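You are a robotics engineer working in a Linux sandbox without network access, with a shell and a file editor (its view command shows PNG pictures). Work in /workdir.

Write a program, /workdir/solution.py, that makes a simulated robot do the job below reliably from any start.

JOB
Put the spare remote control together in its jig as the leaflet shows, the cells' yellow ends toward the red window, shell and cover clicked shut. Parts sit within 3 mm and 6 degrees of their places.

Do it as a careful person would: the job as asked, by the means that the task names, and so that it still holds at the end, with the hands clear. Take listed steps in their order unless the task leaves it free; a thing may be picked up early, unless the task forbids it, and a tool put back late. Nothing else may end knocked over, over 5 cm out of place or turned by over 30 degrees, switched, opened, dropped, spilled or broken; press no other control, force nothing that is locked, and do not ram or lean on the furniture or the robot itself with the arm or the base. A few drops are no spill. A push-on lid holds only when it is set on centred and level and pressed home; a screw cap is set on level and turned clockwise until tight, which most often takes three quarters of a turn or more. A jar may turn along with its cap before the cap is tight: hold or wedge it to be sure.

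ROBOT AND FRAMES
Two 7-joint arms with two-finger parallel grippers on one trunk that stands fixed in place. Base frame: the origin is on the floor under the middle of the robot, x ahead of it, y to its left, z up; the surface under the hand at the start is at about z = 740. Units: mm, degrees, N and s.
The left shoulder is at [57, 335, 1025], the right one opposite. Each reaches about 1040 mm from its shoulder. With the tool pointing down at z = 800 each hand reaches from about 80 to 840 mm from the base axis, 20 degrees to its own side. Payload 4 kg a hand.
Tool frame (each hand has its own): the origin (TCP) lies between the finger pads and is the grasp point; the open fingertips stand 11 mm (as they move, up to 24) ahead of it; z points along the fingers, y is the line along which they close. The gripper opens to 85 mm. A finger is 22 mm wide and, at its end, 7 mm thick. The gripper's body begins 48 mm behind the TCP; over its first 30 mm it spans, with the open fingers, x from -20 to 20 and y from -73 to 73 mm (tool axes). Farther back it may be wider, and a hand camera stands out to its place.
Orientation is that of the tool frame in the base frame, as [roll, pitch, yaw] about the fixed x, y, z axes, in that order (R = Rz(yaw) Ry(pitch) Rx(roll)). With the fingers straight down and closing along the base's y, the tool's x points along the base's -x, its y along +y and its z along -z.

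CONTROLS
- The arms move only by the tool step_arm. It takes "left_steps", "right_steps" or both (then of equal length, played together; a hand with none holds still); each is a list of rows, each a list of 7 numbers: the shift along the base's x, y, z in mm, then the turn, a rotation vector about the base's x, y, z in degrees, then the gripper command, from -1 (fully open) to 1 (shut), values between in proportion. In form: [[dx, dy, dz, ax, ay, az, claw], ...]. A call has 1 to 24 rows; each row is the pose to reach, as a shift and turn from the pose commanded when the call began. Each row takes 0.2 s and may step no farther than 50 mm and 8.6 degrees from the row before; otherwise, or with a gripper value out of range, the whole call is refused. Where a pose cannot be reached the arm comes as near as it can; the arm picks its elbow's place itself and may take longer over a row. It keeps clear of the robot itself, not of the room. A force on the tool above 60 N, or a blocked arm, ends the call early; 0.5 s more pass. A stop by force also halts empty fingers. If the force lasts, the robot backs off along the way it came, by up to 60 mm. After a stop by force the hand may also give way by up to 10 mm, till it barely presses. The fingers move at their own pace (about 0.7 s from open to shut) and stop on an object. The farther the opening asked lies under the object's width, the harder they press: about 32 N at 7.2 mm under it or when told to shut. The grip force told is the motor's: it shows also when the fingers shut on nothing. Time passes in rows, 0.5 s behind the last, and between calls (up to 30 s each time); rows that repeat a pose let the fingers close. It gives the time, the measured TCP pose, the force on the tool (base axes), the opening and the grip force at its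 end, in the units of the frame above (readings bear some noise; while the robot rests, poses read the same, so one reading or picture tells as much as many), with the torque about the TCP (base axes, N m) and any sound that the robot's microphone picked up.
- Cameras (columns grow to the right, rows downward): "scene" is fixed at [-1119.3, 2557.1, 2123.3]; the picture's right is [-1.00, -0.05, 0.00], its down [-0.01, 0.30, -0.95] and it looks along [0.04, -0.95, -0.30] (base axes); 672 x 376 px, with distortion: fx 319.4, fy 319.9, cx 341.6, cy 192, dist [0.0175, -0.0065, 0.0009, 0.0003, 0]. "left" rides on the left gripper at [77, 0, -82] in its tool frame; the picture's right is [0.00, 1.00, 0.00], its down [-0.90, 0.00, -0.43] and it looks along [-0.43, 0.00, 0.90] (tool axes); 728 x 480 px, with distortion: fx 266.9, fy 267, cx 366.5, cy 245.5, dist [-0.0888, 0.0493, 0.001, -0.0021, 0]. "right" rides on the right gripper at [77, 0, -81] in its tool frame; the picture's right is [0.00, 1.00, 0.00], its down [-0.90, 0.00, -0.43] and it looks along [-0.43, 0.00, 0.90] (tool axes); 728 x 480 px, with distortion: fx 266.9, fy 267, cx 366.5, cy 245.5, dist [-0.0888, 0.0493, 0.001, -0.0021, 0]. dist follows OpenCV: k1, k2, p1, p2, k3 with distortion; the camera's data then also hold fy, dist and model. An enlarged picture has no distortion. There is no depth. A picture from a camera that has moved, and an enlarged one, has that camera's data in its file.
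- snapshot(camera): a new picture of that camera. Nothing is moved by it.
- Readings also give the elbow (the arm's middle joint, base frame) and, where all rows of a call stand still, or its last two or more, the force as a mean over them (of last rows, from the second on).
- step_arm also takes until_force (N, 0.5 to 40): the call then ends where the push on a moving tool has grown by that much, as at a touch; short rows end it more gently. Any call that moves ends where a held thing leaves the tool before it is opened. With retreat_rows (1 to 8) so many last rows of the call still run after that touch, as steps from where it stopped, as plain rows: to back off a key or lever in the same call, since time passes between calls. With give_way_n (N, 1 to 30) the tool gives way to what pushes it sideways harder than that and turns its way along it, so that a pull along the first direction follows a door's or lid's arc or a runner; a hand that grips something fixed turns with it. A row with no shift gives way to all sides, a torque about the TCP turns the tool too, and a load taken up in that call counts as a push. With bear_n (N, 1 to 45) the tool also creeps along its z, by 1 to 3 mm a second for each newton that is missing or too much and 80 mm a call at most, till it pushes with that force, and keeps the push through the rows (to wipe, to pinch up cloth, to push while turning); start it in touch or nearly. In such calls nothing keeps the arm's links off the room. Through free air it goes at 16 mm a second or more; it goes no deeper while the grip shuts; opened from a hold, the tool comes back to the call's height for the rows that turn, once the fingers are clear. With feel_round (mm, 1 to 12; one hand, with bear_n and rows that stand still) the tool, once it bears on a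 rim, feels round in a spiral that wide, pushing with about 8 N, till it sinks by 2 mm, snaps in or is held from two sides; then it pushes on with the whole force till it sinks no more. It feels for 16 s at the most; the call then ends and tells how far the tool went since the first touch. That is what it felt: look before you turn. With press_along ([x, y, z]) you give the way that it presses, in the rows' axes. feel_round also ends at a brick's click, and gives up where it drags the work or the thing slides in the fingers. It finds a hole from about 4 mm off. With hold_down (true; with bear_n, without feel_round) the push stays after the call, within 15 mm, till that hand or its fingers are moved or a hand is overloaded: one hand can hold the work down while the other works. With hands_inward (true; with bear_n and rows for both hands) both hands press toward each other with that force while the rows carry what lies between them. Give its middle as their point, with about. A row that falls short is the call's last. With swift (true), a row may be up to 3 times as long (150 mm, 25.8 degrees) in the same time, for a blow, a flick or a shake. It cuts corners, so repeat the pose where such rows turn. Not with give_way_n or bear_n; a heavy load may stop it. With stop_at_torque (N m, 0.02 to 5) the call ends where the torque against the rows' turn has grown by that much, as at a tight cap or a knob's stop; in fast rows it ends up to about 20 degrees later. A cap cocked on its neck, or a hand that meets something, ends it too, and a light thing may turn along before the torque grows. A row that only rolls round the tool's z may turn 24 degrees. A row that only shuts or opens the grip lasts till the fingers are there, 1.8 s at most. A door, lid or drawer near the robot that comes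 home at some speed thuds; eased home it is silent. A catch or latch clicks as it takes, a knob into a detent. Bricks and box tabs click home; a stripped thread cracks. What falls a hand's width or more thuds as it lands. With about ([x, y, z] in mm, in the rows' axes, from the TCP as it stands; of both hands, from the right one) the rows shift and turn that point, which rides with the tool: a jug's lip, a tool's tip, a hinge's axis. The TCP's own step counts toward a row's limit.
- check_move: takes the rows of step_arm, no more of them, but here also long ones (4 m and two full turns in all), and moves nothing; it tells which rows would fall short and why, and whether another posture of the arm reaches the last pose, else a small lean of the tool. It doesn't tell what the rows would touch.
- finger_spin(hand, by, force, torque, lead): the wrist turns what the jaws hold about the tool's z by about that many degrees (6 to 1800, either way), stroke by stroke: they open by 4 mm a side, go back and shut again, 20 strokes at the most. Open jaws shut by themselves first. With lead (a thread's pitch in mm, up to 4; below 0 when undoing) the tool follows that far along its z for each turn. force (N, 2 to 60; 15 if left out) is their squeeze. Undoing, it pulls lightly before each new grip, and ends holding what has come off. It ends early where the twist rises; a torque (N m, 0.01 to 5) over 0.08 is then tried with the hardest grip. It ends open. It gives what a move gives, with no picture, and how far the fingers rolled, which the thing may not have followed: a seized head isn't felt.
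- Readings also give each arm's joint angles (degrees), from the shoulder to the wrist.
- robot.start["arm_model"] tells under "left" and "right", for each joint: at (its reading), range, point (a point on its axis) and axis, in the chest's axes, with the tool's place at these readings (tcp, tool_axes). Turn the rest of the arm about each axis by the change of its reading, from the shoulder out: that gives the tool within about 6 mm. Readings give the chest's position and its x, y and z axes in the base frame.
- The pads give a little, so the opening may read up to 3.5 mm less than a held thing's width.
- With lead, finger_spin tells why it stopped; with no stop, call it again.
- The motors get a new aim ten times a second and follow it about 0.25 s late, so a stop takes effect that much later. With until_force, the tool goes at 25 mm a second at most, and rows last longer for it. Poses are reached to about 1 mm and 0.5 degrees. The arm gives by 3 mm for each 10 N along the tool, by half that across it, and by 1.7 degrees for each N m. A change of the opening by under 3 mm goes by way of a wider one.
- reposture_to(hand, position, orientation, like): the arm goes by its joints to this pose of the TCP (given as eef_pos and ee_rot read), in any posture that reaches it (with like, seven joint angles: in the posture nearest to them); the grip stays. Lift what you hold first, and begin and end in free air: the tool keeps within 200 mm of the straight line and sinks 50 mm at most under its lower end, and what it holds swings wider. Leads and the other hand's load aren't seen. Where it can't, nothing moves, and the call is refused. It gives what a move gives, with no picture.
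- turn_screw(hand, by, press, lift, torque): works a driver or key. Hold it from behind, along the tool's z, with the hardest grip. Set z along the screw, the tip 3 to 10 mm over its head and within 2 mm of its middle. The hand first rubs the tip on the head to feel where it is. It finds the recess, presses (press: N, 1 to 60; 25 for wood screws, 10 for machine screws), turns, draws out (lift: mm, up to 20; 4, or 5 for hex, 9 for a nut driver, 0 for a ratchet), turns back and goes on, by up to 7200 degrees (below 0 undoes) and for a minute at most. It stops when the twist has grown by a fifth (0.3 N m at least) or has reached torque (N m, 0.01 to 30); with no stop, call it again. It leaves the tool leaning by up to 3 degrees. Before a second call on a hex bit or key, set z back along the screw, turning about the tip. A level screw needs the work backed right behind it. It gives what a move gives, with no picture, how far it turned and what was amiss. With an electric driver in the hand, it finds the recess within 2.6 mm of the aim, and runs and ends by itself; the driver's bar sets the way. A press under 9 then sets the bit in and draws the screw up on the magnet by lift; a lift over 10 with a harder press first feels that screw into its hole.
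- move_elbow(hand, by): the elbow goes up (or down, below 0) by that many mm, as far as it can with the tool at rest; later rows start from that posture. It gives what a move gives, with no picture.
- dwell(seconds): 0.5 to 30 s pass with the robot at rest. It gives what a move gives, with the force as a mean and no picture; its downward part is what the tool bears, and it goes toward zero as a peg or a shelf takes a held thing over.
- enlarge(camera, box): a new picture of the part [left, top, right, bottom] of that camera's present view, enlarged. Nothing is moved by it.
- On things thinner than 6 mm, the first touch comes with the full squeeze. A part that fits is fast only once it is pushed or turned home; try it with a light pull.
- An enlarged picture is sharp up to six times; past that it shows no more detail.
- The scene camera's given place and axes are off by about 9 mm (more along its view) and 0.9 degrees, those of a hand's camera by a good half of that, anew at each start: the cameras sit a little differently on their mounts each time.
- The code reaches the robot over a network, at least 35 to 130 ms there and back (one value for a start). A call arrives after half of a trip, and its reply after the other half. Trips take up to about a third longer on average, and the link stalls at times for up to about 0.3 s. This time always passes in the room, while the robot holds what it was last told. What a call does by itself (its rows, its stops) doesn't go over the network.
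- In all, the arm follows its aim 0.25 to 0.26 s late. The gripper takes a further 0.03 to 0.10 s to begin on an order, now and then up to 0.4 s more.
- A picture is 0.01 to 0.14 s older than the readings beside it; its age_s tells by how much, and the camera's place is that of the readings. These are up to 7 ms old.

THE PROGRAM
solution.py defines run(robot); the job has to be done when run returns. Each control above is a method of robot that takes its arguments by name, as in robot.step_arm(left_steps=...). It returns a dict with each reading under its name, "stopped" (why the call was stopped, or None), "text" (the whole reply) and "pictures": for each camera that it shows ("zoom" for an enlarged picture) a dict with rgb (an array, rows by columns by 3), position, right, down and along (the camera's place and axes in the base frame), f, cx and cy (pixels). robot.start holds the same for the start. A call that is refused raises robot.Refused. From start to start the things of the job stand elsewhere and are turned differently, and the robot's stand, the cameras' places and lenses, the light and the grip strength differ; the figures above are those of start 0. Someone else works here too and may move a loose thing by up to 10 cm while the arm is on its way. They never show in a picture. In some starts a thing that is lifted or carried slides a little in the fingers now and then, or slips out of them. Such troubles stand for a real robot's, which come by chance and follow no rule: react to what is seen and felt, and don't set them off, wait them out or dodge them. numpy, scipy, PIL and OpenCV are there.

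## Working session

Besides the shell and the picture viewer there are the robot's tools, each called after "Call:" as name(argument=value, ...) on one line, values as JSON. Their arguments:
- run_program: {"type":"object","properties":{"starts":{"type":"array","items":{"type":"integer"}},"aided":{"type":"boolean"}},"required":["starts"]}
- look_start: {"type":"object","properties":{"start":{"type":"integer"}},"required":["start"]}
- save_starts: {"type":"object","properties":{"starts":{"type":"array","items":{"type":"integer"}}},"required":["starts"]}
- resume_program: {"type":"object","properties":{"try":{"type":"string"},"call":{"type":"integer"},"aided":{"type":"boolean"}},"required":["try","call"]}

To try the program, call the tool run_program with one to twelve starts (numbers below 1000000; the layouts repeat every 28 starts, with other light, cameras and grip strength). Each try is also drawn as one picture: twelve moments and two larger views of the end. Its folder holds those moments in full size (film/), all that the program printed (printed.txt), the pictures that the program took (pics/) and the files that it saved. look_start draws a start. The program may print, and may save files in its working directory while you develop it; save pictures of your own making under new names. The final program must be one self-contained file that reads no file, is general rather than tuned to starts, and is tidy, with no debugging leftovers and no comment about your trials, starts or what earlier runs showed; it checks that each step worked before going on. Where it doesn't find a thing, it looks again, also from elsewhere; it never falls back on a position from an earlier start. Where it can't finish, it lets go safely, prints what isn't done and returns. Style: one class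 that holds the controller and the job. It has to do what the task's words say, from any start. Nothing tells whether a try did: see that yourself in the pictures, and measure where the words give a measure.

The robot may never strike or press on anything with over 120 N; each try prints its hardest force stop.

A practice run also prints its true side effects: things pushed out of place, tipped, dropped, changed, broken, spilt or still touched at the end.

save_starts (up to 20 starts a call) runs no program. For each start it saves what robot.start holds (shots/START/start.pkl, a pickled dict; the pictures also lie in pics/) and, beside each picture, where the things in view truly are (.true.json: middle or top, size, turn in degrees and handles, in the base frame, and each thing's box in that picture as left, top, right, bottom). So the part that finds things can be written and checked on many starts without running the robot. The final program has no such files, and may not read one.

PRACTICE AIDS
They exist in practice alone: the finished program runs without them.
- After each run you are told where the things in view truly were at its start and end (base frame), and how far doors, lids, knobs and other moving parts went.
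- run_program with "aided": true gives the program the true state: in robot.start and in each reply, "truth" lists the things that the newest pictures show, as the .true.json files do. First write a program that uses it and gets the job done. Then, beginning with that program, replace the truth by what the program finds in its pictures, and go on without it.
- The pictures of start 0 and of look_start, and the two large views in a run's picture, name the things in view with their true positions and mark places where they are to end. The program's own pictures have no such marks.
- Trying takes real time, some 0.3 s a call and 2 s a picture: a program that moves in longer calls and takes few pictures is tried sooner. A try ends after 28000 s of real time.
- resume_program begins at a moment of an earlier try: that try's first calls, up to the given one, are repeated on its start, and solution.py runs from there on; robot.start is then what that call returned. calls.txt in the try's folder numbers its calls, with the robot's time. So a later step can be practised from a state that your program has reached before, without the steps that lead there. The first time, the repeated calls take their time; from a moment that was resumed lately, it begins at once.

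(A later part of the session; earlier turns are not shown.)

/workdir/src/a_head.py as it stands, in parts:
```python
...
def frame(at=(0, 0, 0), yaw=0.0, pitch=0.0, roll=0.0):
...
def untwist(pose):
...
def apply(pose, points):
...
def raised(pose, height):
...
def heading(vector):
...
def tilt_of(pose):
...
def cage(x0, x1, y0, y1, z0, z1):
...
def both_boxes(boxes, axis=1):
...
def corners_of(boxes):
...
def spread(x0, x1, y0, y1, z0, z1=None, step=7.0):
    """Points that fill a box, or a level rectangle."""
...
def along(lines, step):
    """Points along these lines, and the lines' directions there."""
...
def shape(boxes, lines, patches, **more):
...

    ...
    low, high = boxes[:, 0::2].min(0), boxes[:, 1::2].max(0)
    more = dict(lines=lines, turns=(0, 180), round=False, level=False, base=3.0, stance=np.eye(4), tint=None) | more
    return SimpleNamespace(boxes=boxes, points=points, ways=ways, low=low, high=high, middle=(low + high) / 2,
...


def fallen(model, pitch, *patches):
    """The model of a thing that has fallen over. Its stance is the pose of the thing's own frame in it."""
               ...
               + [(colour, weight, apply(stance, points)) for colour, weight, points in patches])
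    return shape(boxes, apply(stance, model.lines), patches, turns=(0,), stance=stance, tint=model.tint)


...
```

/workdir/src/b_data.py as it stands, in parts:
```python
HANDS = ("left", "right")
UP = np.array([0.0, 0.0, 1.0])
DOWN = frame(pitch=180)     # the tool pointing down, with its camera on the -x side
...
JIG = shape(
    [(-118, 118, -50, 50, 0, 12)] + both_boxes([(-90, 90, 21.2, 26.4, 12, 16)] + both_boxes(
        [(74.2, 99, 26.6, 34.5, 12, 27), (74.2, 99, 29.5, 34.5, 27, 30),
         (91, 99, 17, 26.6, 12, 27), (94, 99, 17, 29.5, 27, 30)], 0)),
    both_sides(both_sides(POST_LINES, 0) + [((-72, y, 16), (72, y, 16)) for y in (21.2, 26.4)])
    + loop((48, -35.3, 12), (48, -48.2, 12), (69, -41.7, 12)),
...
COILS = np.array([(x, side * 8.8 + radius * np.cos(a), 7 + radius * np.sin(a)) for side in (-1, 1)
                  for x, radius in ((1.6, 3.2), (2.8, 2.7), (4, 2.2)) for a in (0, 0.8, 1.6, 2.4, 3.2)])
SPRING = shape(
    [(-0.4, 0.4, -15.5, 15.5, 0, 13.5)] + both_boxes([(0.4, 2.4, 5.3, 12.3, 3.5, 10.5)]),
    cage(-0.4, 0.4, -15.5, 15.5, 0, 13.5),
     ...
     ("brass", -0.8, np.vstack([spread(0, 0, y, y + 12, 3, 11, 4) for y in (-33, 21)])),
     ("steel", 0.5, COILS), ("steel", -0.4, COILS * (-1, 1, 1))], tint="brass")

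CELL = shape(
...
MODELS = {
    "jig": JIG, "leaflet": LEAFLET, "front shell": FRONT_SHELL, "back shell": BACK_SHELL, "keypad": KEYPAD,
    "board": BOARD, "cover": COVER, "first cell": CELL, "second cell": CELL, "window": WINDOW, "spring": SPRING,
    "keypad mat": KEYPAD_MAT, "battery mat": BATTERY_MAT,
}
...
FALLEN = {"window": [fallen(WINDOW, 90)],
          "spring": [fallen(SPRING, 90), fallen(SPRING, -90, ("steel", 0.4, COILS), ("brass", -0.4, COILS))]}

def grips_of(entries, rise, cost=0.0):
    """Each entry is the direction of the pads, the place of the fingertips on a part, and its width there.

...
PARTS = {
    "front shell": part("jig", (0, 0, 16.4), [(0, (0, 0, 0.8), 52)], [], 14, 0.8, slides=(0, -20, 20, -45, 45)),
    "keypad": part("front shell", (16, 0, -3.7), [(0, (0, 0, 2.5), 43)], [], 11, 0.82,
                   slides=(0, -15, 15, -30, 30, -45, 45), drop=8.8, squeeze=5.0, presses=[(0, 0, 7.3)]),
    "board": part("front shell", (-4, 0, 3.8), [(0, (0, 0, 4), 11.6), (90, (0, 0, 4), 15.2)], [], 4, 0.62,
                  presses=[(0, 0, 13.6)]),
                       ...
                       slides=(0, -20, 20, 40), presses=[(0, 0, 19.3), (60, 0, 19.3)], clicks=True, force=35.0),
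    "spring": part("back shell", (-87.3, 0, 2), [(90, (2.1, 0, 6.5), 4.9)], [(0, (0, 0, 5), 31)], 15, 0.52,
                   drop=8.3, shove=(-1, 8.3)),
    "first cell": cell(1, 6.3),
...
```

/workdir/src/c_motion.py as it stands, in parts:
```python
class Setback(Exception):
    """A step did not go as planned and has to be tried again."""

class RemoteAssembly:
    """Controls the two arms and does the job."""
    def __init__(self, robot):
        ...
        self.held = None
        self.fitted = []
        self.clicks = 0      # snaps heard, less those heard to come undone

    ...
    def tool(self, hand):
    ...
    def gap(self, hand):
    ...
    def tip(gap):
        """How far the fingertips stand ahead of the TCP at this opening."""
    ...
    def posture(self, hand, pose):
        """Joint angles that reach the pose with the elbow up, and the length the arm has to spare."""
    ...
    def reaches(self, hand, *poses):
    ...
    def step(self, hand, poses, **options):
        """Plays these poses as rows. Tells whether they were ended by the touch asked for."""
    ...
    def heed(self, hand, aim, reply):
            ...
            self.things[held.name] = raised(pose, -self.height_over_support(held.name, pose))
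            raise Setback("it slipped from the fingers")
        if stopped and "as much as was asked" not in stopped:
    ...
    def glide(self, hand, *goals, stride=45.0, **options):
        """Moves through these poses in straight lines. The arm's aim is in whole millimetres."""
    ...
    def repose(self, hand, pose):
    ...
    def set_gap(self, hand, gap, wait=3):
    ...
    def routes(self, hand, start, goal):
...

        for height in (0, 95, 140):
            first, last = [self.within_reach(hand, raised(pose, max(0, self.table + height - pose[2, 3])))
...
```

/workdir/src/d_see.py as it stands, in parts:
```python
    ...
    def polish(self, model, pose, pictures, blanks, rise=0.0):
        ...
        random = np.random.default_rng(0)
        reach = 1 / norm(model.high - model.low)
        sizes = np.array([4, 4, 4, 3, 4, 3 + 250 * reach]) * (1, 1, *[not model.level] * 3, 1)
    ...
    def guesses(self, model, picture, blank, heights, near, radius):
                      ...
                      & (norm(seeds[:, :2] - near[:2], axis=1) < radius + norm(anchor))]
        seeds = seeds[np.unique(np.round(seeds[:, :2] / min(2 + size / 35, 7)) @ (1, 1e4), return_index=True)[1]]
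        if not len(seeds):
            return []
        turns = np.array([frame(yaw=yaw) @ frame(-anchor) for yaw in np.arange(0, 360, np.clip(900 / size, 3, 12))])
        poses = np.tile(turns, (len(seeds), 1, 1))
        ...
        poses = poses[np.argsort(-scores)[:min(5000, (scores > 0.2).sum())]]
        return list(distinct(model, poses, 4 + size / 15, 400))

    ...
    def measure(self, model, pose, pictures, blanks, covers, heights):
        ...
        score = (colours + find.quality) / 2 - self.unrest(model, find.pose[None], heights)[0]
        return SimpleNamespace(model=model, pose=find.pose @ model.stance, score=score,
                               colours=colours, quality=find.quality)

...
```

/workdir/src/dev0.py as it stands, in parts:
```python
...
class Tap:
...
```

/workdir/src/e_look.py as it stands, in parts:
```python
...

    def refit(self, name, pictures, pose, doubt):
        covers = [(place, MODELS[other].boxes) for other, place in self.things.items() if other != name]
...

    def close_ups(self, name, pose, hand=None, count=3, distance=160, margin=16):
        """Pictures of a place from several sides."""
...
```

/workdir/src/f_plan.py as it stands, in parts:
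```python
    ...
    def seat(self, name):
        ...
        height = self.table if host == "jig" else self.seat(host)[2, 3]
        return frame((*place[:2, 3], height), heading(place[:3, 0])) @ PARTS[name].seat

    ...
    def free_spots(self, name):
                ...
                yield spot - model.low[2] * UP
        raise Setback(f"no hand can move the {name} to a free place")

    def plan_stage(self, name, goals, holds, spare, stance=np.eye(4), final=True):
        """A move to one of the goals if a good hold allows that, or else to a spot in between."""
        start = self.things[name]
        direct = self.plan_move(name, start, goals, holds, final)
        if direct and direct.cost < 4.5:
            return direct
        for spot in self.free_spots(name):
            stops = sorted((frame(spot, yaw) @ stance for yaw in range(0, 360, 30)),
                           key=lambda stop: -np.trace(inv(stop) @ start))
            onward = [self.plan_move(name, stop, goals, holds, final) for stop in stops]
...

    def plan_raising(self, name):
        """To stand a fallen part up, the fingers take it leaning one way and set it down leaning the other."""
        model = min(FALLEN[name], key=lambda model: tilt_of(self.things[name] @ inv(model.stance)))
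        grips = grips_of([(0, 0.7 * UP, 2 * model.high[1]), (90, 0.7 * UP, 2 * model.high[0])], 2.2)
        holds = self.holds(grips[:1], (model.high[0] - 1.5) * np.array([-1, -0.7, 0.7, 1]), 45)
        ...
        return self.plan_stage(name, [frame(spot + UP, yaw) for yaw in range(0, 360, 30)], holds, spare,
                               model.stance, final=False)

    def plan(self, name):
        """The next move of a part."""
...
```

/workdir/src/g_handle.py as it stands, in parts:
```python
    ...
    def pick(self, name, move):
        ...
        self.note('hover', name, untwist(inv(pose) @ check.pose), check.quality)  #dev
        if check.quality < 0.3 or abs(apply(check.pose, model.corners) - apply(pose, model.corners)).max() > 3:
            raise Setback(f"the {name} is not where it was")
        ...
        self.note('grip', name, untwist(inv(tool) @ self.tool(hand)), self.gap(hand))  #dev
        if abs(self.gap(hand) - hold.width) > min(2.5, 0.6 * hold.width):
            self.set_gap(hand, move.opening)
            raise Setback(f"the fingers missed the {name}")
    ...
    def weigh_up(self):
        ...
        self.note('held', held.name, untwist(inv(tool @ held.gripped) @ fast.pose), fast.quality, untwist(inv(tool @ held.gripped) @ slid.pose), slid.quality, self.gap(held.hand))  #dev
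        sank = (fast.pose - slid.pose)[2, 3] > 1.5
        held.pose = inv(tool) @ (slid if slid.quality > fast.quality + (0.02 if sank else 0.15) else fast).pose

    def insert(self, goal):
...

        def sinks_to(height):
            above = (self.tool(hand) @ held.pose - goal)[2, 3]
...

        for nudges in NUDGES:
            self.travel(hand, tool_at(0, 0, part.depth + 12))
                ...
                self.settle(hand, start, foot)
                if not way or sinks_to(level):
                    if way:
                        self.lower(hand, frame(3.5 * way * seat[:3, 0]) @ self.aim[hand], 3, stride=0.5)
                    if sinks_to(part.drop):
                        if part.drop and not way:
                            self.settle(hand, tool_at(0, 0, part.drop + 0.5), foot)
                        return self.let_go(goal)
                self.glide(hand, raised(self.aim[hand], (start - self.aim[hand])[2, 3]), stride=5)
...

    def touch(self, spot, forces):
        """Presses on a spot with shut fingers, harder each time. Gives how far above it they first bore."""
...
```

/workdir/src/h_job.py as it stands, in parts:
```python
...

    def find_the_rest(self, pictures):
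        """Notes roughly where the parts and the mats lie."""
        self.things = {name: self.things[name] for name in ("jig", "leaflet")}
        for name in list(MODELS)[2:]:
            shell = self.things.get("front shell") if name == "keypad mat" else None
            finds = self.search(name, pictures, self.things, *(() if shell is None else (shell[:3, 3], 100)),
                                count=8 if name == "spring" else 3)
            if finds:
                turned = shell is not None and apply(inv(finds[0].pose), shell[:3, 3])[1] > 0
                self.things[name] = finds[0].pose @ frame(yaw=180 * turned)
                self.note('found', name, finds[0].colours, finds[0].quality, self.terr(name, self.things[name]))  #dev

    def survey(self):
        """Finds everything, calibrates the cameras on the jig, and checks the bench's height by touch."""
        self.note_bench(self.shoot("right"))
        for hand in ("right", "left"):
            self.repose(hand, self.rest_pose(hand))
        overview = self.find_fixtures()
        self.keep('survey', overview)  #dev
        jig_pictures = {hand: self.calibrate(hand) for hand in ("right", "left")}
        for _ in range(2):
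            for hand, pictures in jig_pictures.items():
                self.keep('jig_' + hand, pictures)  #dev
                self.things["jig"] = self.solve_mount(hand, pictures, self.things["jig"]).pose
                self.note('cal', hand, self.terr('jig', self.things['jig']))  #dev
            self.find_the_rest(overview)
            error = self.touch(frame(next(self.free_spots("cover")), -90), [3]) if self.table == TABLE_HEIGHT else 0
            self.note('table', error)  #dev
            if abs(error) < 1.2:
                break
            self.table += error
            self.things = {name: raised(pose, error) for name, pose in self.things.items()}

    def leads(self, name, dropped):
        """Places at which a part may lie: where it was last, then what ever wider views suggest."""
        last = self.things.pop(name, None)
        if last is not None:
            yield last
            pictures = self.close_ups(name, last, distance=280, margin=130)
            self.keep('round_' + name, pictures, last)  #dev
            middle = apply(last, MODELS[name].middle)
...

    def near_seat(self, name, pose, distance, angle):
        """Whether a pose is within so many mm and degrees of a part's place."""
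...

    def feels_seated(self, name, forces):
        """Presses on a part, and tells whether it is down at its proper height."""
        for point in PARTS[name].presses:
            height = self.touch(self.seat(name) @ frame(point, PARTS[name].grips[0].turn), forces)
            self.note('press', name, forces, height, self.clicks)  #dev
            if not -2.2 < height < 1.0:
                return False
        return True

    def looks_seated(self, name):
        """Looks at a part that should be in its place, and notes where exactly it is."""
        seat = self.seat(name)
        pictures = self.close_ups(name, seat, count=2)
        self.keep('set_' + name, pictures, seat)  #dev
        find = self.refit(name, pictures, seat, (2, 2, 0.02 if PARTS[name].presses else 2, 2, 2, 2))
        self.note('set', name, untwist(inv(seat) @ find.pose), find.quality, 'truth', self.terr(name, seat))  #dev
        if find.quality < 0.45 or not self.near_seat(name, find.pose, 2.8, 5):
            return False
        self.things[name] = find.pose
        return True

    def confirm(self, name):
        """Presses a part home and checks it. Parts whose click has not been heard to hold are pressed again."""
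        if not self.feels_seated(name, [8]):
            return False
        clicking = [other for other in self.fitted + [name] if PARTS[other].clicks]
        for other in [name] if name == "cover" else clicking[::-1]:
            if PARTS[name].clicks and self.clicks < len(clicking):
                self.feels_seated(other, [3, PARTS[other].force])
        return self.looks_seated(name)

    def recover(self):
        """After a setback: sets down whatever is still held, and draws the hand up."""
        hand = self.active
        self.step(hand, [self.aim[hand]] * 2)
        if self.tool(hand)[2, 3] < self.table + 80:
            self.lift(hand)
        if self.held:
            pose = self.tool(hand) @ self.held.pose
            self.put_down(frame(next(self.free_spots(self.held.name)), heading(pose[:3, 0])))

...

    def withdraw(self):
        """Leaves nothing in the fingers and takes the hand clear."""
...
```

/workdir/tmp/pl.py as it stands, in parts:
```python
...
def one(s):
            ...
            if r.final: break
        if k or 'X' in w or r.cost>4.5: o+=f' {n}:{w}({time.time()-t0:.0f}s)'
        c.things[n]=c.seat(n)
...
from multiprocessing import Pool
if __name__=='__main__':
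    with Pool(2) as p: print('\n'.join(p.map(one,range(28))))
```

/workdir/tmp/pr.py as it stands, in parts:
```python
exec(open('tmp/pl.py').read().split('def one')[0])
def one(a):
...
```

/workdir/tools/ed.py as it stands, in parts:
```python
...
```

```bash
cd /workdir; export OMP_NUM_THREADS=1; cat > tmp/e.py <<'EOF'
exec(open('tools/ed.py').read())
cut('a_head.py','''    more = dict(lines=lines''','''def fallen(''','''    more = dict(lines=lines, turns=(0, 180), round=False, level=False, base=3.0, stance=np.eye(4), tint=None,
                bulk=np.vstack([spread(*box) for box in boxes])) | more
    return SimpleNamespace(boxes=boxes, points=points, ways=ways, low=low, high=high, middle=(low + high) / 2,
                           size=norm(high - low), corners=corners_of([np.c_[low, high].ravel()])[0],
                           hull=along(cage(*np.c_[low, high].ravel()), 6)[0],
                           patches=[(colour, weight, np.array(at, float)) for colour, weight, at in patches], **more)


''')
sub('a_head.py','''turns=(0,), stance=stance, tint=model.tint)''','''turns=(0,), stance=stance, tint=model.tint,
                 bulk=apply(stance, model.bulk))''')
sub('b_data.py','''both_boxes([(0.4, 2.4, 5.3, 12.3, 3.5, 10.5)]),''','''both_boxes([(0.4, 2.4, 5.3, 12.3, 3.5, 10.5), (2.4, 4.7, 8, 9.6, 6.2, 7.8)]),''',
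''' COILS * (-1, 1, 1))], tint="brass")''',''' COILS * (-1, 1, 1))],
    tint="brass", bulk=spread(-0.4, 4.7, -15.5, 15.5, 0, 13.5, 4))''',
'''[(90, (2.1, 0, 6.5), 4.9)], [(0, (0, 0, 5), 31)], 15, 0.52,
                   drop''','''[(90, (2.1, 0, 6.5), 5.4)], [(0, (2.1, 0, 5), 31)], 15, 0.52,
                   rise=1.5, drop''')
import re
for f in 'd_see.py','g_handle.py':
    s=open('src/'+f).read().replace('norm(model.high - model.low)','model.size'); open('src/'+f,'w').write(s)
sub('d_see.py','''        size = model.size
''','','min(2 + size / 35, 7)','min(2 + model.size / 35, 7)','900 / size','900 / model.size','4 + size / 15','4 + model.size / 15')
EOF
python3 tmp/e.py; cat > tmp/gr.py <<'EOF'
# how often can a part that lies at random on the assembly be gripped?
exec(open('tmp/pl.py').read().split('def one')[0])
def scatter(s,n,k):
    c,T=world(s); rng=np.random.default_rng(s*77+k); order=list(PARTS)
    for m in order[:order.index(n)]: c.things[m]=c.seat(m)
    seat=c.seat(n); c.things.pop(n,None)
    M=FALLEN[n][k%len(FALLEN[n])] if n in FALLEN else MODELS[n]
    H=c.height_map(c.things); sg={'window':22,'spring':22}.get(n,12)
    for _ in range(100):
        p=seat[:3,3]+rng.normal(size=3)*sg
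        P=frame((p[0],p[1],800),-90+rng.normal()*(40 if n in FALLEN or 'cell' in n else 10))
        P=c.rested(M,P[None],H)[0]@M.stance
        P=raised(P,-c.height_over_support(n,P))
        if tilt_of(P@inv(M.stance))<35: break
    c.things[n]=P
    return c,M,P
def one(a):
    s,n,k=a; c,M,P=scatter(*a); t0=time.time()
    L=inv(c.things['jig'])@P@inv(M.stance)
    o=f'{s:2d} {n} at {L[:3,3].round()} yaw {heading(L[:3,0]):.0f} tilt {tilt_of(L):.0f} '
    for k in range(5):
        try: r=c.plan(n)
        except Setback as e: o+=f'XXX {e}'; break
        if hasattr(r,'hold'): o+='%s%.0f/%.0f c%.1f > '%(r.hand[0].upper(),180-tilt_of((c.things[n]@r.hold.pose)),r.hold.width,r.cost)
        else: o+='DRAG %s > '%fmt(untwist(inv(c.things[n])@r.goal).round())
        c.things[n]=r.goal
        if r.final: break
    return o+f' {time.time()-t0:.0f}s'
from multiprocessing import Pool
if __name__=='__main__':
    with Pool(2) as p:
        for o in p.imap(one,[(s,n,k) for n in sys.argv[1].replace('_',' ').split(',') for s in range(0,28,int(sys.argv[2])) for k in range(2)]): print(o,flush=True)
EOF
time python3 tmp/pl.py; time timeout 450 python3 tmp/gr.py window,spring 3
```

```text
 0 board:L25/15>L0/12>(1s) back shell:R0/52>L0/52>(3s) spring:R0/5>L0/5>(1s)
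 1
 2 second cell:R10/50>L0/14>(5s)
 3
 4 board:L20/15>L0/15>(1s) back shell:R25/2>L5/52>(2s) cover:R0/52>L0/52>(3s)
 5 back shell:R25/52>R5/52>(3s) first cell:L20/50>L0/14>(4s)
 6
 7
 8
 9
10 back shell:R15/2>L0/52>(3s) spring:L20/5>L0/5>(1s) cover:R0/52>L0/52>(3s)
11 second cell:R20/50>L0/14>(5s)
12 back shell:R25/2>L0/52>(3s) second cell:R0/14>L0/14>(6s) cover:R0/52>L0/52>(3s)
13
14
15 first cell:R0/14>L0/14>(6s)
16 spring:R5/5>L0/5>(1s)
17 cover:R10/60>L0/52>(4s)
18
19 back shell:R5/52>L0/52>(3s) first cell:R0/14>L0/14>(6s) cover:R25/60>L0/52>(3s)
20 board:L15/12>R0/12>(1s) back shell:L20/2>R0/52>(3s)
21 back shell:R10/52>L15/52>(3s) spring:R0/5>L5/5>(1s) second cell:R5/14>L5/14>(5s) cover:R0/52>L5/52>(3s)
22 cover:R30/60>L0/52>(3s)
23 back shell:R5/2>L0/52>(3s)
24
25 back shell:R5/2>L0/52>(3s) second cell:R0/50>L0/14>(8s)
26 first cell:L20/14>L0/14>(5s) cover:R0/52>L0/52>(5s)
27 spring:R30/5>L0/5>(1s)
 0 window at [88.  3. 26.] yaw 3 tilt 22 L9/30 c4.1 > L45/30 c0.6 > L5/5 c0.2 >  5s
 0 window at [67.  8. 23.] yaw -52 tilt 4 L50/30 c0.8 > L5/5 c0.2 >  0s
 3 window at [20. -8. 23.] yaw 23 tilt 4 L4/21 c0.8 > R45/30 c0.7 > R0/5 c0.0 >  4s
 3 window at [74. 24. 28.] yaw -11 tilt 20 L11/21 c1.5 > L40/30 c0.8 > R0/5 c0.0 >  5s
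 6 window at [98. -1. 20.] yaw -90 tilt 30 R20/21 c1.5 > L45/30 c0.6 > R0/5 c0.0 >  4s
 6 window at [ 91. -11.  26.] yaw -66 tilt 28 L17/30 c0.6 > R0/5 c0.0 >  0s
 9 window at [81. 14. 27.] yaw 31 tilt 11 R32/30 c0.8 > L0/5 c0.0 >  0s
 9 window at [ 87. -16.  28.] yaw 36 tilt 23 L28/21 c0.2 > R45/30 c0.7 > L0/5 c0.0 >  6s
12 window at [59.  3. 22.] yaw 21 tilt 0 L5/21 c1.0 > R45/30 c0.7 > L5/5 c0.2 >  4s
12 window at [ 56. -12.  23.] yaw 6 tilt 4 L4/21 c0.0 > L45/30 c0.6 > L5/5 c0.2 >  4s
15 window at [64. -9. 23.] yaw -22 tilt 4 R2/21 c0.2 > L45/30 c0.6 > R0/5 c0.0 >  4s
15 window at [ 90. -16.  29.] yaw -7 tilt 16 R35/30 c0.7 > R0/5 c0.0 >  0s
18 window at [54. 45. 12.] yaw 22 tilt 0 R0/21 c0.0 > R45/30 c0.7 > R0/5 c0.0 >  5s
18 window at [110.   2.  12.] yaw -40 tilt 1 XXX no hand can move the window to a free place 59s
21 window at [87. 36. 28.] yaw -2 tilt 34 XXX no hand can move the window to a free place 47s
21 window at [66. -7. 22.] yaw -8 tilt 0 R10/21 c3.2 > L45/30 c0.6 > R10/5 c0.7 >  4s
24 window at [91.  4. 27.] yaw 1 tilt 18 L18/21 c0.0 > L45/30 c0.6 > L0/5 c0.0 >  4s
24 window at [111.  19.  12.] yaw -28 tilt 1 R30/30 c2.5 > L0/5 c0.0 >  0s
27 window at [ 70. -16.  24.] yaw -55 tilt 0 L45/30 c0.6 > R0/5 c0.0 >  0s
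27 window at [ 91. -30.  30.] yaw -12 tilt 0 R40/30 c0.8 > R0/5 c0.0 >  0s
 0 spring at [-84.   3.  39.] yaw 5 tilt 24 L21/31 c0.4 > L55/31 c1.2 > L0/5 c0.0 >  11s
 0 spring at [-84. -16.  39.] yaw 25 tilt 17 L22/31 c0.2 > R55/31 c1.3 > L0/5 c0.0 >  11s
 3 spring at [-69.  -8.  34.] yaw 2 tilt 11 L6/14 c0.2 > R55/31 c1.3 > L0/5 c0.0 >  11s
 3 spring at [-98.  24.  30.] yaw -12 tilt 29 L29/31 c0.0 > L55/31 c1.2 > L0/5 c0.0 >  12s
 6 spring at [-75.  -1.  37.] yaw -90 tilt 16 L11/14 c1.0 > L55/31 c1.2 > L0/5 c0.0 >  13s
 6 spring at [-81. -11.  37.] yaw -71 tilt 33 R41/14 c4.0 > L55/31 c1.2 > L0/5 c0.0 >  14s
 9 spring at [-92.  14.  39.] yaw 36 tilt 34 L34/31 c0.0 > L55/31 c1.2 > L0/5 c0.0 >  16s
 9 spring at [-85. -16.  40.] yaw 36 tilt 14 R44/31 c1.2 > L0/5 c0.0 >  1s
12 spring at [-113.    3.   12.] yaw 21 tilt 0 L0/31 c0.8 > R55/31 c1.3 > L0/5 c0.0 >  12s
12 spring at [-116.  -12.   12.] yaw 6 tilt 1 L56/31 c1.2 > L0/5 c0.0 >  1s
15 spring at [-76.  10.  35.] yaw -12 tilt 11 XXX no hand can move the spring to a free place 135s
15 spring at [-82. -16.  38.] yaw -8 tilt 21 L34/31 c1.2 > L0/5 c0.0 >  1s
18 spring at [-118.   45.   12.] yaw 23 tilt 18 L18/31 c0.0 > R55/31 c1.3 > L0/5 c0.0 >  13s
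18 spring at [-63.   2.  38.] yaw -38 tilt 17 L10/14 c1.5 > L55/31 c1.2 > L0/5 c0.0 >  13s
21 spring at [-82. -23.  40.] yaw 75 tilt 30 R30/14 c0.0 > L55/31 c1.2 > L0/5 c0.6 >  10s
21 spring at [-73.   4.  33.] yaw 5 tilt 11 XXX no hand can move the spring to a free place 128s
24 spring at [-81.   4.  43.] yaw -2 tilt 22 L34/31 c0.5 > L55/31 c1.2 > L0/5 c0.0 >  16s
24 spring at [-62.  19.  36.] yaw -28 tilt 2 L54/31 c1.2 > L0/5 c0.0 >  1s
27 spring at [-71.  10.  35.] yaw -53 tilt 13 L16/14 c0.2 > L55/31 c1.2 > L0/5 c0.0 >  16s
27 spring at [-53.   8.  35.] yaw 8 tilt 13 L10/14 c0.2 > R55/31 c1.2 > L0/5 c0.0 >  16s
real	1m21.852s
user	2m28.856s
sys	0m0.108s

real	5m12.018s
user	10m5.804s
sys	0m0.143s
```

```bash
cd /workdir; export OMP_NUM_THREADS=1; cat > tmp/e.py <<'EOF'
exec(open('tools/ed.py').read())
sub('a_head.py','import re\n','import re\nfrom contextlib import suppress\n')
sub('b_data.py','''def grips_of(''','''def attitude(name, pose):
    """The model, upright or fallen, that suits a part's pose, and the nearest level pose of that model."""
    model = min([MODELS[name]] + FALLEN.get(name, []), key=lambda model: tilt_of(pose @ inv(model.stance)))
    pose = pose @ inv(model.stance)
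    return model, frame(apply(pose, model.middle), heading(pose[:3, 0])) @ frame(-model.middle)


def grips_of(''')
sub('c_motion.py','''class RemoteAssembly:''','''class Slip(Setback):
    """A part has left the fingers."""


class RemoteAssembly:''','raise Setback("it slipped from the fingers")','raise Slip("it slipped from the fingers")',
'(0, 95, 140)','(0, 78, 95, 140)','''        self.fitted = []
''','''        self.places = {name: part.seat for name, part in PARTS.items()}    # in the frames of their hosts
        self.fitted = []
''')
sub('d_see.py','''        return SimpleNamespace(model=model, pose=find.pose @ model.stance, score=score,
                               colours=colours, quality=find.quality)''','''        return SimpleNamespace(pose=find.pose @ model.stance, score=score, colours=colours, quality=find.quality)''')
cut('e_look.py','    def refit(','    def close_ups','''    def refit(self, name, pictures, pose, doubt, model=None):
        covers = [(place, MODELS[other].boxes) for other, place in self.things.items() if other != name]
        return self.fit(model or MODELS[name], pose, pictures, np.full(6, doubt), covers=covers)

    def grounded(self, name, pictures, pose):
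        """A part that seems nearly level and nearly on its support is taken to be quite so."""
        model, level = attitude(name, pose)
        lean = tilt_of(pose @ inv(model.stance))
        if name in FALLEN and lean < 15:    # these are too small to show their lean well
            hover = self.height_over_support(name, level @ model.stance)
            if abs(hover) < 3.5:
                doubt = (2, 2, 0.03, 0.03, 0.03, 2)
                return self.refit(name, pictures, raised(level, -hover), doubt, model).pose @ model.stance
        hover = self.height_over_support(name, pose)
        return raised(pose, -hover if abs(hover) < 1.6 and lean < 2.5 else 0)

''')
sub('f_plan.py','@ PARTS[name].seat','@ self.places[name]',
'''        raise Setback(f"no hand can move the {name} to a free place")
''','''        raise Setback(f"there is no free place for the {name} that a hand can take it to")
''','''        """A move to one of the goals if a good hold allows that, or else to a spot in between."""
        start = self.things[name]
''','''        """A move to one of the goals if a good hold allows that, or else to a spot in between.

        Gives None if the fingers can't get round the part at all.
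        """
        start = self.things[name]
        if not any(self.opening_for(name, hand, hold, start) for hold, hand in product(holds + spare, HANDS)):
            return None
''','''        direct = self.plan_move(name, start, goals, holds, final)
''','''        direct = None if aside else self.plan_move(name, start, goals, holds, final)
''','stance=np.eye(4), final=True):','stance=np.eye(4), final=True, aside=False):',
'''    def plan_raising(self, name):''','''    def plan_raising(self, name, model):''',
'''        model = min(FALLEN[name], key=lambda model: tilt_of(self.things[name] @ inv(model.stance)))
''','',
'''model.stance, final=False)''','''model.stance, final=False)''')
cut('f_plan.py','    def plan(self',None,'''    def plan(self, name, aside):
        """The next move of a part; if it is to go aside, not the one into its place."""
        part, start = PARTS[name], self.things[name]
        model = attitude(name, start)[0]
        if model is not MODELS[name]:
            return self.plan_raising(name, model)
        seats = sorted((self.seat(name) @ frame(yaw=turn) for turn in part.turns),
                       key=lambda seat: -np.trace(inv(seat) @ start))
        return self.plan_stage(name, seats, self.holds(part.grips, part.slides), self.holds(part.spare, part.slides),
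                               aside=aside)

    def plan_drag(self, name):
        """A level shift that takes a part to its place, if that is close by, or else to where it has more room."""
        pose, model = self.things[name], MODELS[name]
        if self.near_seat(name, pose, 9, 20):
            return (self.seat(name) - pose)[:3, 3] * (1, 1, 0)
        heights = self.height_map({other: place for other, place in self.things.items() if other != name})
        body, middle = apply(pose, model.bulk), apply(pose, model.middle)
        around = middle + spread(-30, 30, -30, 30, 0, step=2)

        def crowding(shift):
            rubs = np.mean([heights(body + share * shift) > body[:, 2] + 1.5 for share in (0.25, 0.5, 0.75, 1)])
            return 20 * rubs + np.mean(heights(around + shift) > middle[2])

        return min((apply(frame(yaw=yaw), (length, 0, 0)) for yaw in range(0, 360, 15) for length in (10, 20, 30)),
                   key=crowding)

''')
sub('g_handle.py','check.quality < 0.3','check.quality < 0.2',
'''        if abs(self.gap(hand) - hold.width) > min(2.5, 0.6 * hold.width):
''','''        if not -min(2.5, 0.6 * hold.width) < self.gap(hand) - hold.width < 1.2:
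''','''        sank = (fast.pose - slid.pose)[2, 3] > 1.5
        held.pose = inv(tool) @ (slid if slid.quality > fast.quality + (0.02 if sank else 0.15) else fast).pose
''','''        margin = 0.02 if (fast.pose - slid.pose)[2, 3] > 1.5 else 0.15
        held.pose = inv(tool) @ (slid if slid.quality > max(0.65, fast.quality + margin) else fast).pose
''')
cut('g_handle.py','        def sinks_to','        for nudges','''        def above(grip):
            return (self.tool(hand) @ grip - goal)[2, 3]

        def sinks_to(height, grip):
            self.lower(hand, raised(self.aim[hand], (height or -2) - above(grip)), 4, stride=1.5)
            self.note('down', held.name, (x, y), height, untwist(inv(seat) @ self.tool(hand) @ held.pose @ inv(goal) @ seat))  #dev
            return above(grip) < height + 1.6 or above(held.pose) < 2.2

''')
sub('g_handle.py','if not way or sinks_to(level):','if not way or sinks_to(level, held.pose):',
'''                    if sinks_to(part.drop):
                        if part.drop and not way:
                            self.settle(hand, tool_at(0, 0, part.drop + 0.5), foot)
''','''                    if sinks_to(part.drop, held.gripped if part.drop else held.pose):
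                        if part.drop and not way:
                            self.settle(hand, tool_at(0, 0, above(held.pose) + 0.5), foot)
''')
cut('g_handle.py','    def touch(',None,'''    def touch(self, spots, forces, name=None, drag=None):
        """Presses on one of these spots with shut fingers, harder each time, and drags along if told to.

        Gives how far above the spot the fingers first bore.
        """
        options, body, obstacles = [], self.hand_points(0), self.obstacles(self.active, name)[1:]
        for hand, spot, turn, lean in product(HANDS, spots, (0, 180), range(-20, 21, 5)):
            pose = spot @ frame(yaw=turn) @ DOWN @ frame(pitch=lean) @ frame((0, 0, -self.tip(0)))
            if self.reaches(hand, pose, raised(pose, 25)):
                roll = self.posture(hand, pose)[0][6] - self.now[hand + "_joint angles"][6]
                cost = abs(lean) / 5 + (hand != self.active) + abs(roll) / 200
                if drag is not None:
                    cost -= 5 * min(2, self.clearance(apply(pose, body), obstacles))
                options.append((cost, hand, pose))
        if not options:
            raise Setback("no hand reaches the place to press")
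        _, hand, pose = min(options, key=lambda option: option[0])
        self.use(hand)
        self.set_gap(hand, 0, wait=0)
        self.travel(hand, raised(pose, 25))
        self.lower(hand, raised(pose, -7), forces[0], stride=2)
        tips = apply(self.tool(hand), [(-11, 0, self.tip(0)), (11, 0, self.tip(0))])
        height = tips[:, 2].min() - spots[0][2, 3]
        for force in forces[1:] if abs(height) < 2.5 else ():
            self.lower(hand, raised(pose, -3 - force / 2), force, stride=2)
        if drag is not None:
            self.lower(hand, frame(drag - 1.5 * UP) @ self.aim[hand], 12, stride=2)
        self.glide(hand, raised(self.aim[hand], (pose - self.aim[hand])[2, 3] + 25), stride=10)
        return height

    def drag(self, name):
        """Shifts a part that the fingers can't get round, by bearing on it."""
        pose, shift = self.things[name], self.plan_drag(name)
        self.note('drag', name, shift)  #dev
        model = attitude(name, pose)[0]
        top = apply(pose @ inv(model.stance), np.r_[model.middle[:2], model.high[2]])
        self.touch([frame(top, yaw) for yaw in range(0, 180, 15)], [3], name, shift)
        self.things[name] = frame(shift) @ pose

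''')
cut('h_job.py','    def find_the_rest','    def near_seat','''    def find_the_rest(self, pictures):
        """Notes roughly where the parts and the mats lie."""
        self.things = {name: self.things[name] for name in ("jig", "leaflet")}
        for name in list(MODELS)[2:]:
            shell = self.things.get("front shell") if name == "keypad mat" else None
            finds = self.search(name, pictures, self.things, *(() if shell is None else (shell[:3, 3], 100)),
                                count=8 if name == "spring" else 3)
            if finds:
                turned = shell is not None and apply(inv(finds[0].pose), shell[:3, 3])[1] > 0
                self.things[name] = finds[0].pose @ frame(yaw=180 * turned)
                self.note('found', name, finds[0].colours, finds[0].quality, self.terr(name, self.things[name]))  #dev

    def survey(self):
        """Finds everything, calibrates the cameras on the jig, and checks the bench's height by touch."""
        def work_out():
            for hand, pictures in jig_pictures.items():
                self.keep('jig_' + hand, pictures)  #dev
                self.things["jig"] = self.solve_mount(hand, pictures, self.things["jig"]).pose
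                self.note('cal', hand, self.terr('jig', self.things['jig']))  #dev
            self.find_the_rest(overview)

        self.note_bench(self.shoot("right"))
        for hand in ("right", "left"):
            self.repose(hand, self.rest_pose(hand))
        overview = self.find_fixtures()
        self.keep('survey', overview)  #dev
        jig_pictures = {hand: self.calibrate(hand) for hand in ("right", "left")}
        work_out()
        error = self.touch([frame(next(self.free_spots("cover")), -90)], [3])
        self.note('table', error)  #dev
        if abs(error) > 1.2:
            self.table += error
            self.things = {name: raised(pose, error) for name, pose in self.things.items()}
            work_out()

    def leads(self, name, dropped, lost):
        """Places at which a part may lie: where it was last, then what ever wider views suggest."""
        last = self.things.pop(name, None)
        if last is not None:
            if not lost:
                yield last
            pictures = self.close_ups(name, last, distance=280, margin=130)
            self.keep('round_' + name, pictures, last)  #dev
            middle = apply(last, MODELS[name].middle)
            finds = self.search(name, pictures, self.things, middle, 170, 5, dropped)
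            yield from (find.pose for find in finds[:3] if find.score > 0.3)
            if lost:
                yield last
        for yaw in (90, -90):
            pictures = self.scan(yaw)
            self.keep('scan_' + name, pictures)  #dev
            finds = self.search(name, pictures, self.things, count=8, dropped=dropped)
            yield from (find.pose for find in finds[:4])

    def sight(self, name, pose, dropped):
        """Looks closely at a place. Gives the best find of a part there, if there is one, and the pictures."""
        model = MODELS[name]
        for _ in range(3):
            pictures, middle = self.close_ups(name, pose, margin=16 + 14 * dropped), apply(pose, model.middle)
            self.keep('close_' + name, pictures, pose)  #dev
            finds = self.search(name, pictures, self.things, middle, 25 + 15 * dropped, 3, dropped)
            self.note('seen', name, *[(f.score * 100, f.quality * 100, tilt_of(f.pose), self.terr(name, f.pose)) for f in finds[:1]])  #dev
            if not finds or finds[0].score < 0.7 * PARTS[name].sure:
                break
            pose = finds[0].pose
            if norm(apply(pose, model.middle) - middle) < 14:
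                return finds[0], pictures
        return None

    def locate(self, name, dropped, lost):
        """Measures closely how a loose part lies."""
        sightings = []
        for pose in self.leads(name, dropped, lost):
            sighting = self.sight(name, pose, dropped)
            if sighting:
                sightings.append(sighting)
                if sighting[0].score > PARTS[name].sure - 0.04 * (len(sightings) - 1):
                    break
        if not sightings:
            raise Setback(f"the {name} is not to be seen")
        find, pictures = max(sightings, key=lambda sighting: sighting[0].score)
        self.things[name] = self.grounded(name, pictures, find.pose)
        self.note('located', name, self.terr(name, self.things[name]))  #dev

''')
cut('h_job.py','    def feels_seated','    def withdraw','''    def feels_seated(self, name, forces):
        """Presses on a part, and tells whether it is down at its proper height."""
        for point in PARTS[name].presses:
            height = self.touch([self.seat(name) @ frame(point, PARTS[name].grips[0].turn)], forces)
            self.note('press', name, forces, height, self.clicks)  #dev
            if not -2.2 < height < 1.0:
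                return False
        return True

    def looks_seated(self, name):
        """Looks at a part that should be in its place, and notes where exactly it is."""
        seat = self.seat(name)
        pictures = self.close_ups(name, seat, count=2 + (name in FALLEN))
        self.keep('set_' + name, pictures, seat)  #dev
        if name in FALLEN:
            others = {other: pose for other, pose in self.things.items() if other != name}
            finds = self.search(name, pictures, others, seat[:3, 3], 25, dropped=True)
            self.note('set?', name, *[(f.score * 100, untwist(inv(seat) @ f.pose)) for f in finds[:1]])  #dev
            if not finds or finds[0].score < 0.4 or not self.near_seat(name, finds[0].pose, 4.5, 15):
                return False
        find = self.refit(name, pictures, seat, (2, 2, 0.02 if PARTS[name].presses else 2, 2, 2, 2))
        self.note('set', name, untwist(inv(seat) @ find.pose), find.quality, 'truth', self.terr(name, seat))  #dev
        if find.quality < (0.2 if name in FALLEN else 0.45) or not self.near_seat(name, find.pose, 2.8, 5):
            return False
        self.things[name] = find.pose
        return True

    def confirm(self, name):
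        """Presses a part home and checks it. Parts whose click has not been heard to hold are pressed again."""
        if not self.feels_seated(name, [8]):
            return False
        clicking = [other for other in self.fitted + [name] if PARTS[other].clicks]
        for other in [name] if name == "cover" else clicking[::-1]:
            if PARTS[name].clicks and self.clicks < len(clicking):
                self.feels_seated(other, [3, PARTS[other].force])
        return self.looks_seated(name)

    def recover(self):
        """After a setback: sets down whatever is still held, and draws the hand up."""
        hand = self.active
        with suppress(Setback):    # a slip may be reported late
            self.step(hand, [self.aim[hand]] * 2)
        if self.tool(hand)[2, 3] < self.table + 80:
            self.lift(hand)
        if self.held:
            model, level = attitude(self.held.name, self.tool(hand) @ self.held.pose)
            self.put_down(frame(next(self.free_spots(self.held.name)), heading(level[:3, 0])) @ model.stance)

    def advance(self, name, dropped, upset):
        """Moves a part one stage nearer to its place. After an upset, the part before it may have to be redone."""
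        self.locate(name, dropped, lost=isinstance(upset, Slip))
        pose = self.things[name]
        if name == "first cell" and self.near_seat("second cell", pose, 9, 20):
            self.places[name], self.places["second cell"] = self.places["second cell"], self.places[name]
        if self.near_seat(name, pose, 2.5, 4) and self.confirm(name):
            return self.fitted.append(name)
        self.suspect = self.suspect and self.fitted[-1] in FALLEN and not self.looks_seated(self.fitted[-1])
        if self.suspect and self.clearance(apply(pose, MODELS[name].hull), [(self.things["jig"], JIG.boxes[:1] + 99 * np.eye(6)[5])]) > 0:
            return self.fitted.pop()
        move = self.plan(name, aside=self.suspect)
        if not move:
            return self.drag(name)
        self.note('plan', name, move.hand, 180 - tilt_of(pose @ move.hold.pose), move.hold.width, move.opening, move.final, move.cost)  #dev
        self.pick(name, move)
        if not move.final:
            return self.put_down(move.goal)
        self.insert(move.goal)
        if not self.confirm(name):
            raise Setback("it does not sit right")
        self.fitted.append(name)

''')
EOF
python3 tmp/e.py; sed -n '/def advance/,$p' src/h_job.py | head -5
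```

```text
    def advance(self, name, dropped, upset):
        """Moves a part one stage nearer to its place. After an upset, the part before it may have to be redone."""
        self.locate(name, dropped, lost=isinstance(upset, Slip))
        pose = self.things[name]
        if name == "first cell" and self.near_seat("second cell", pose, 9, 20):
```

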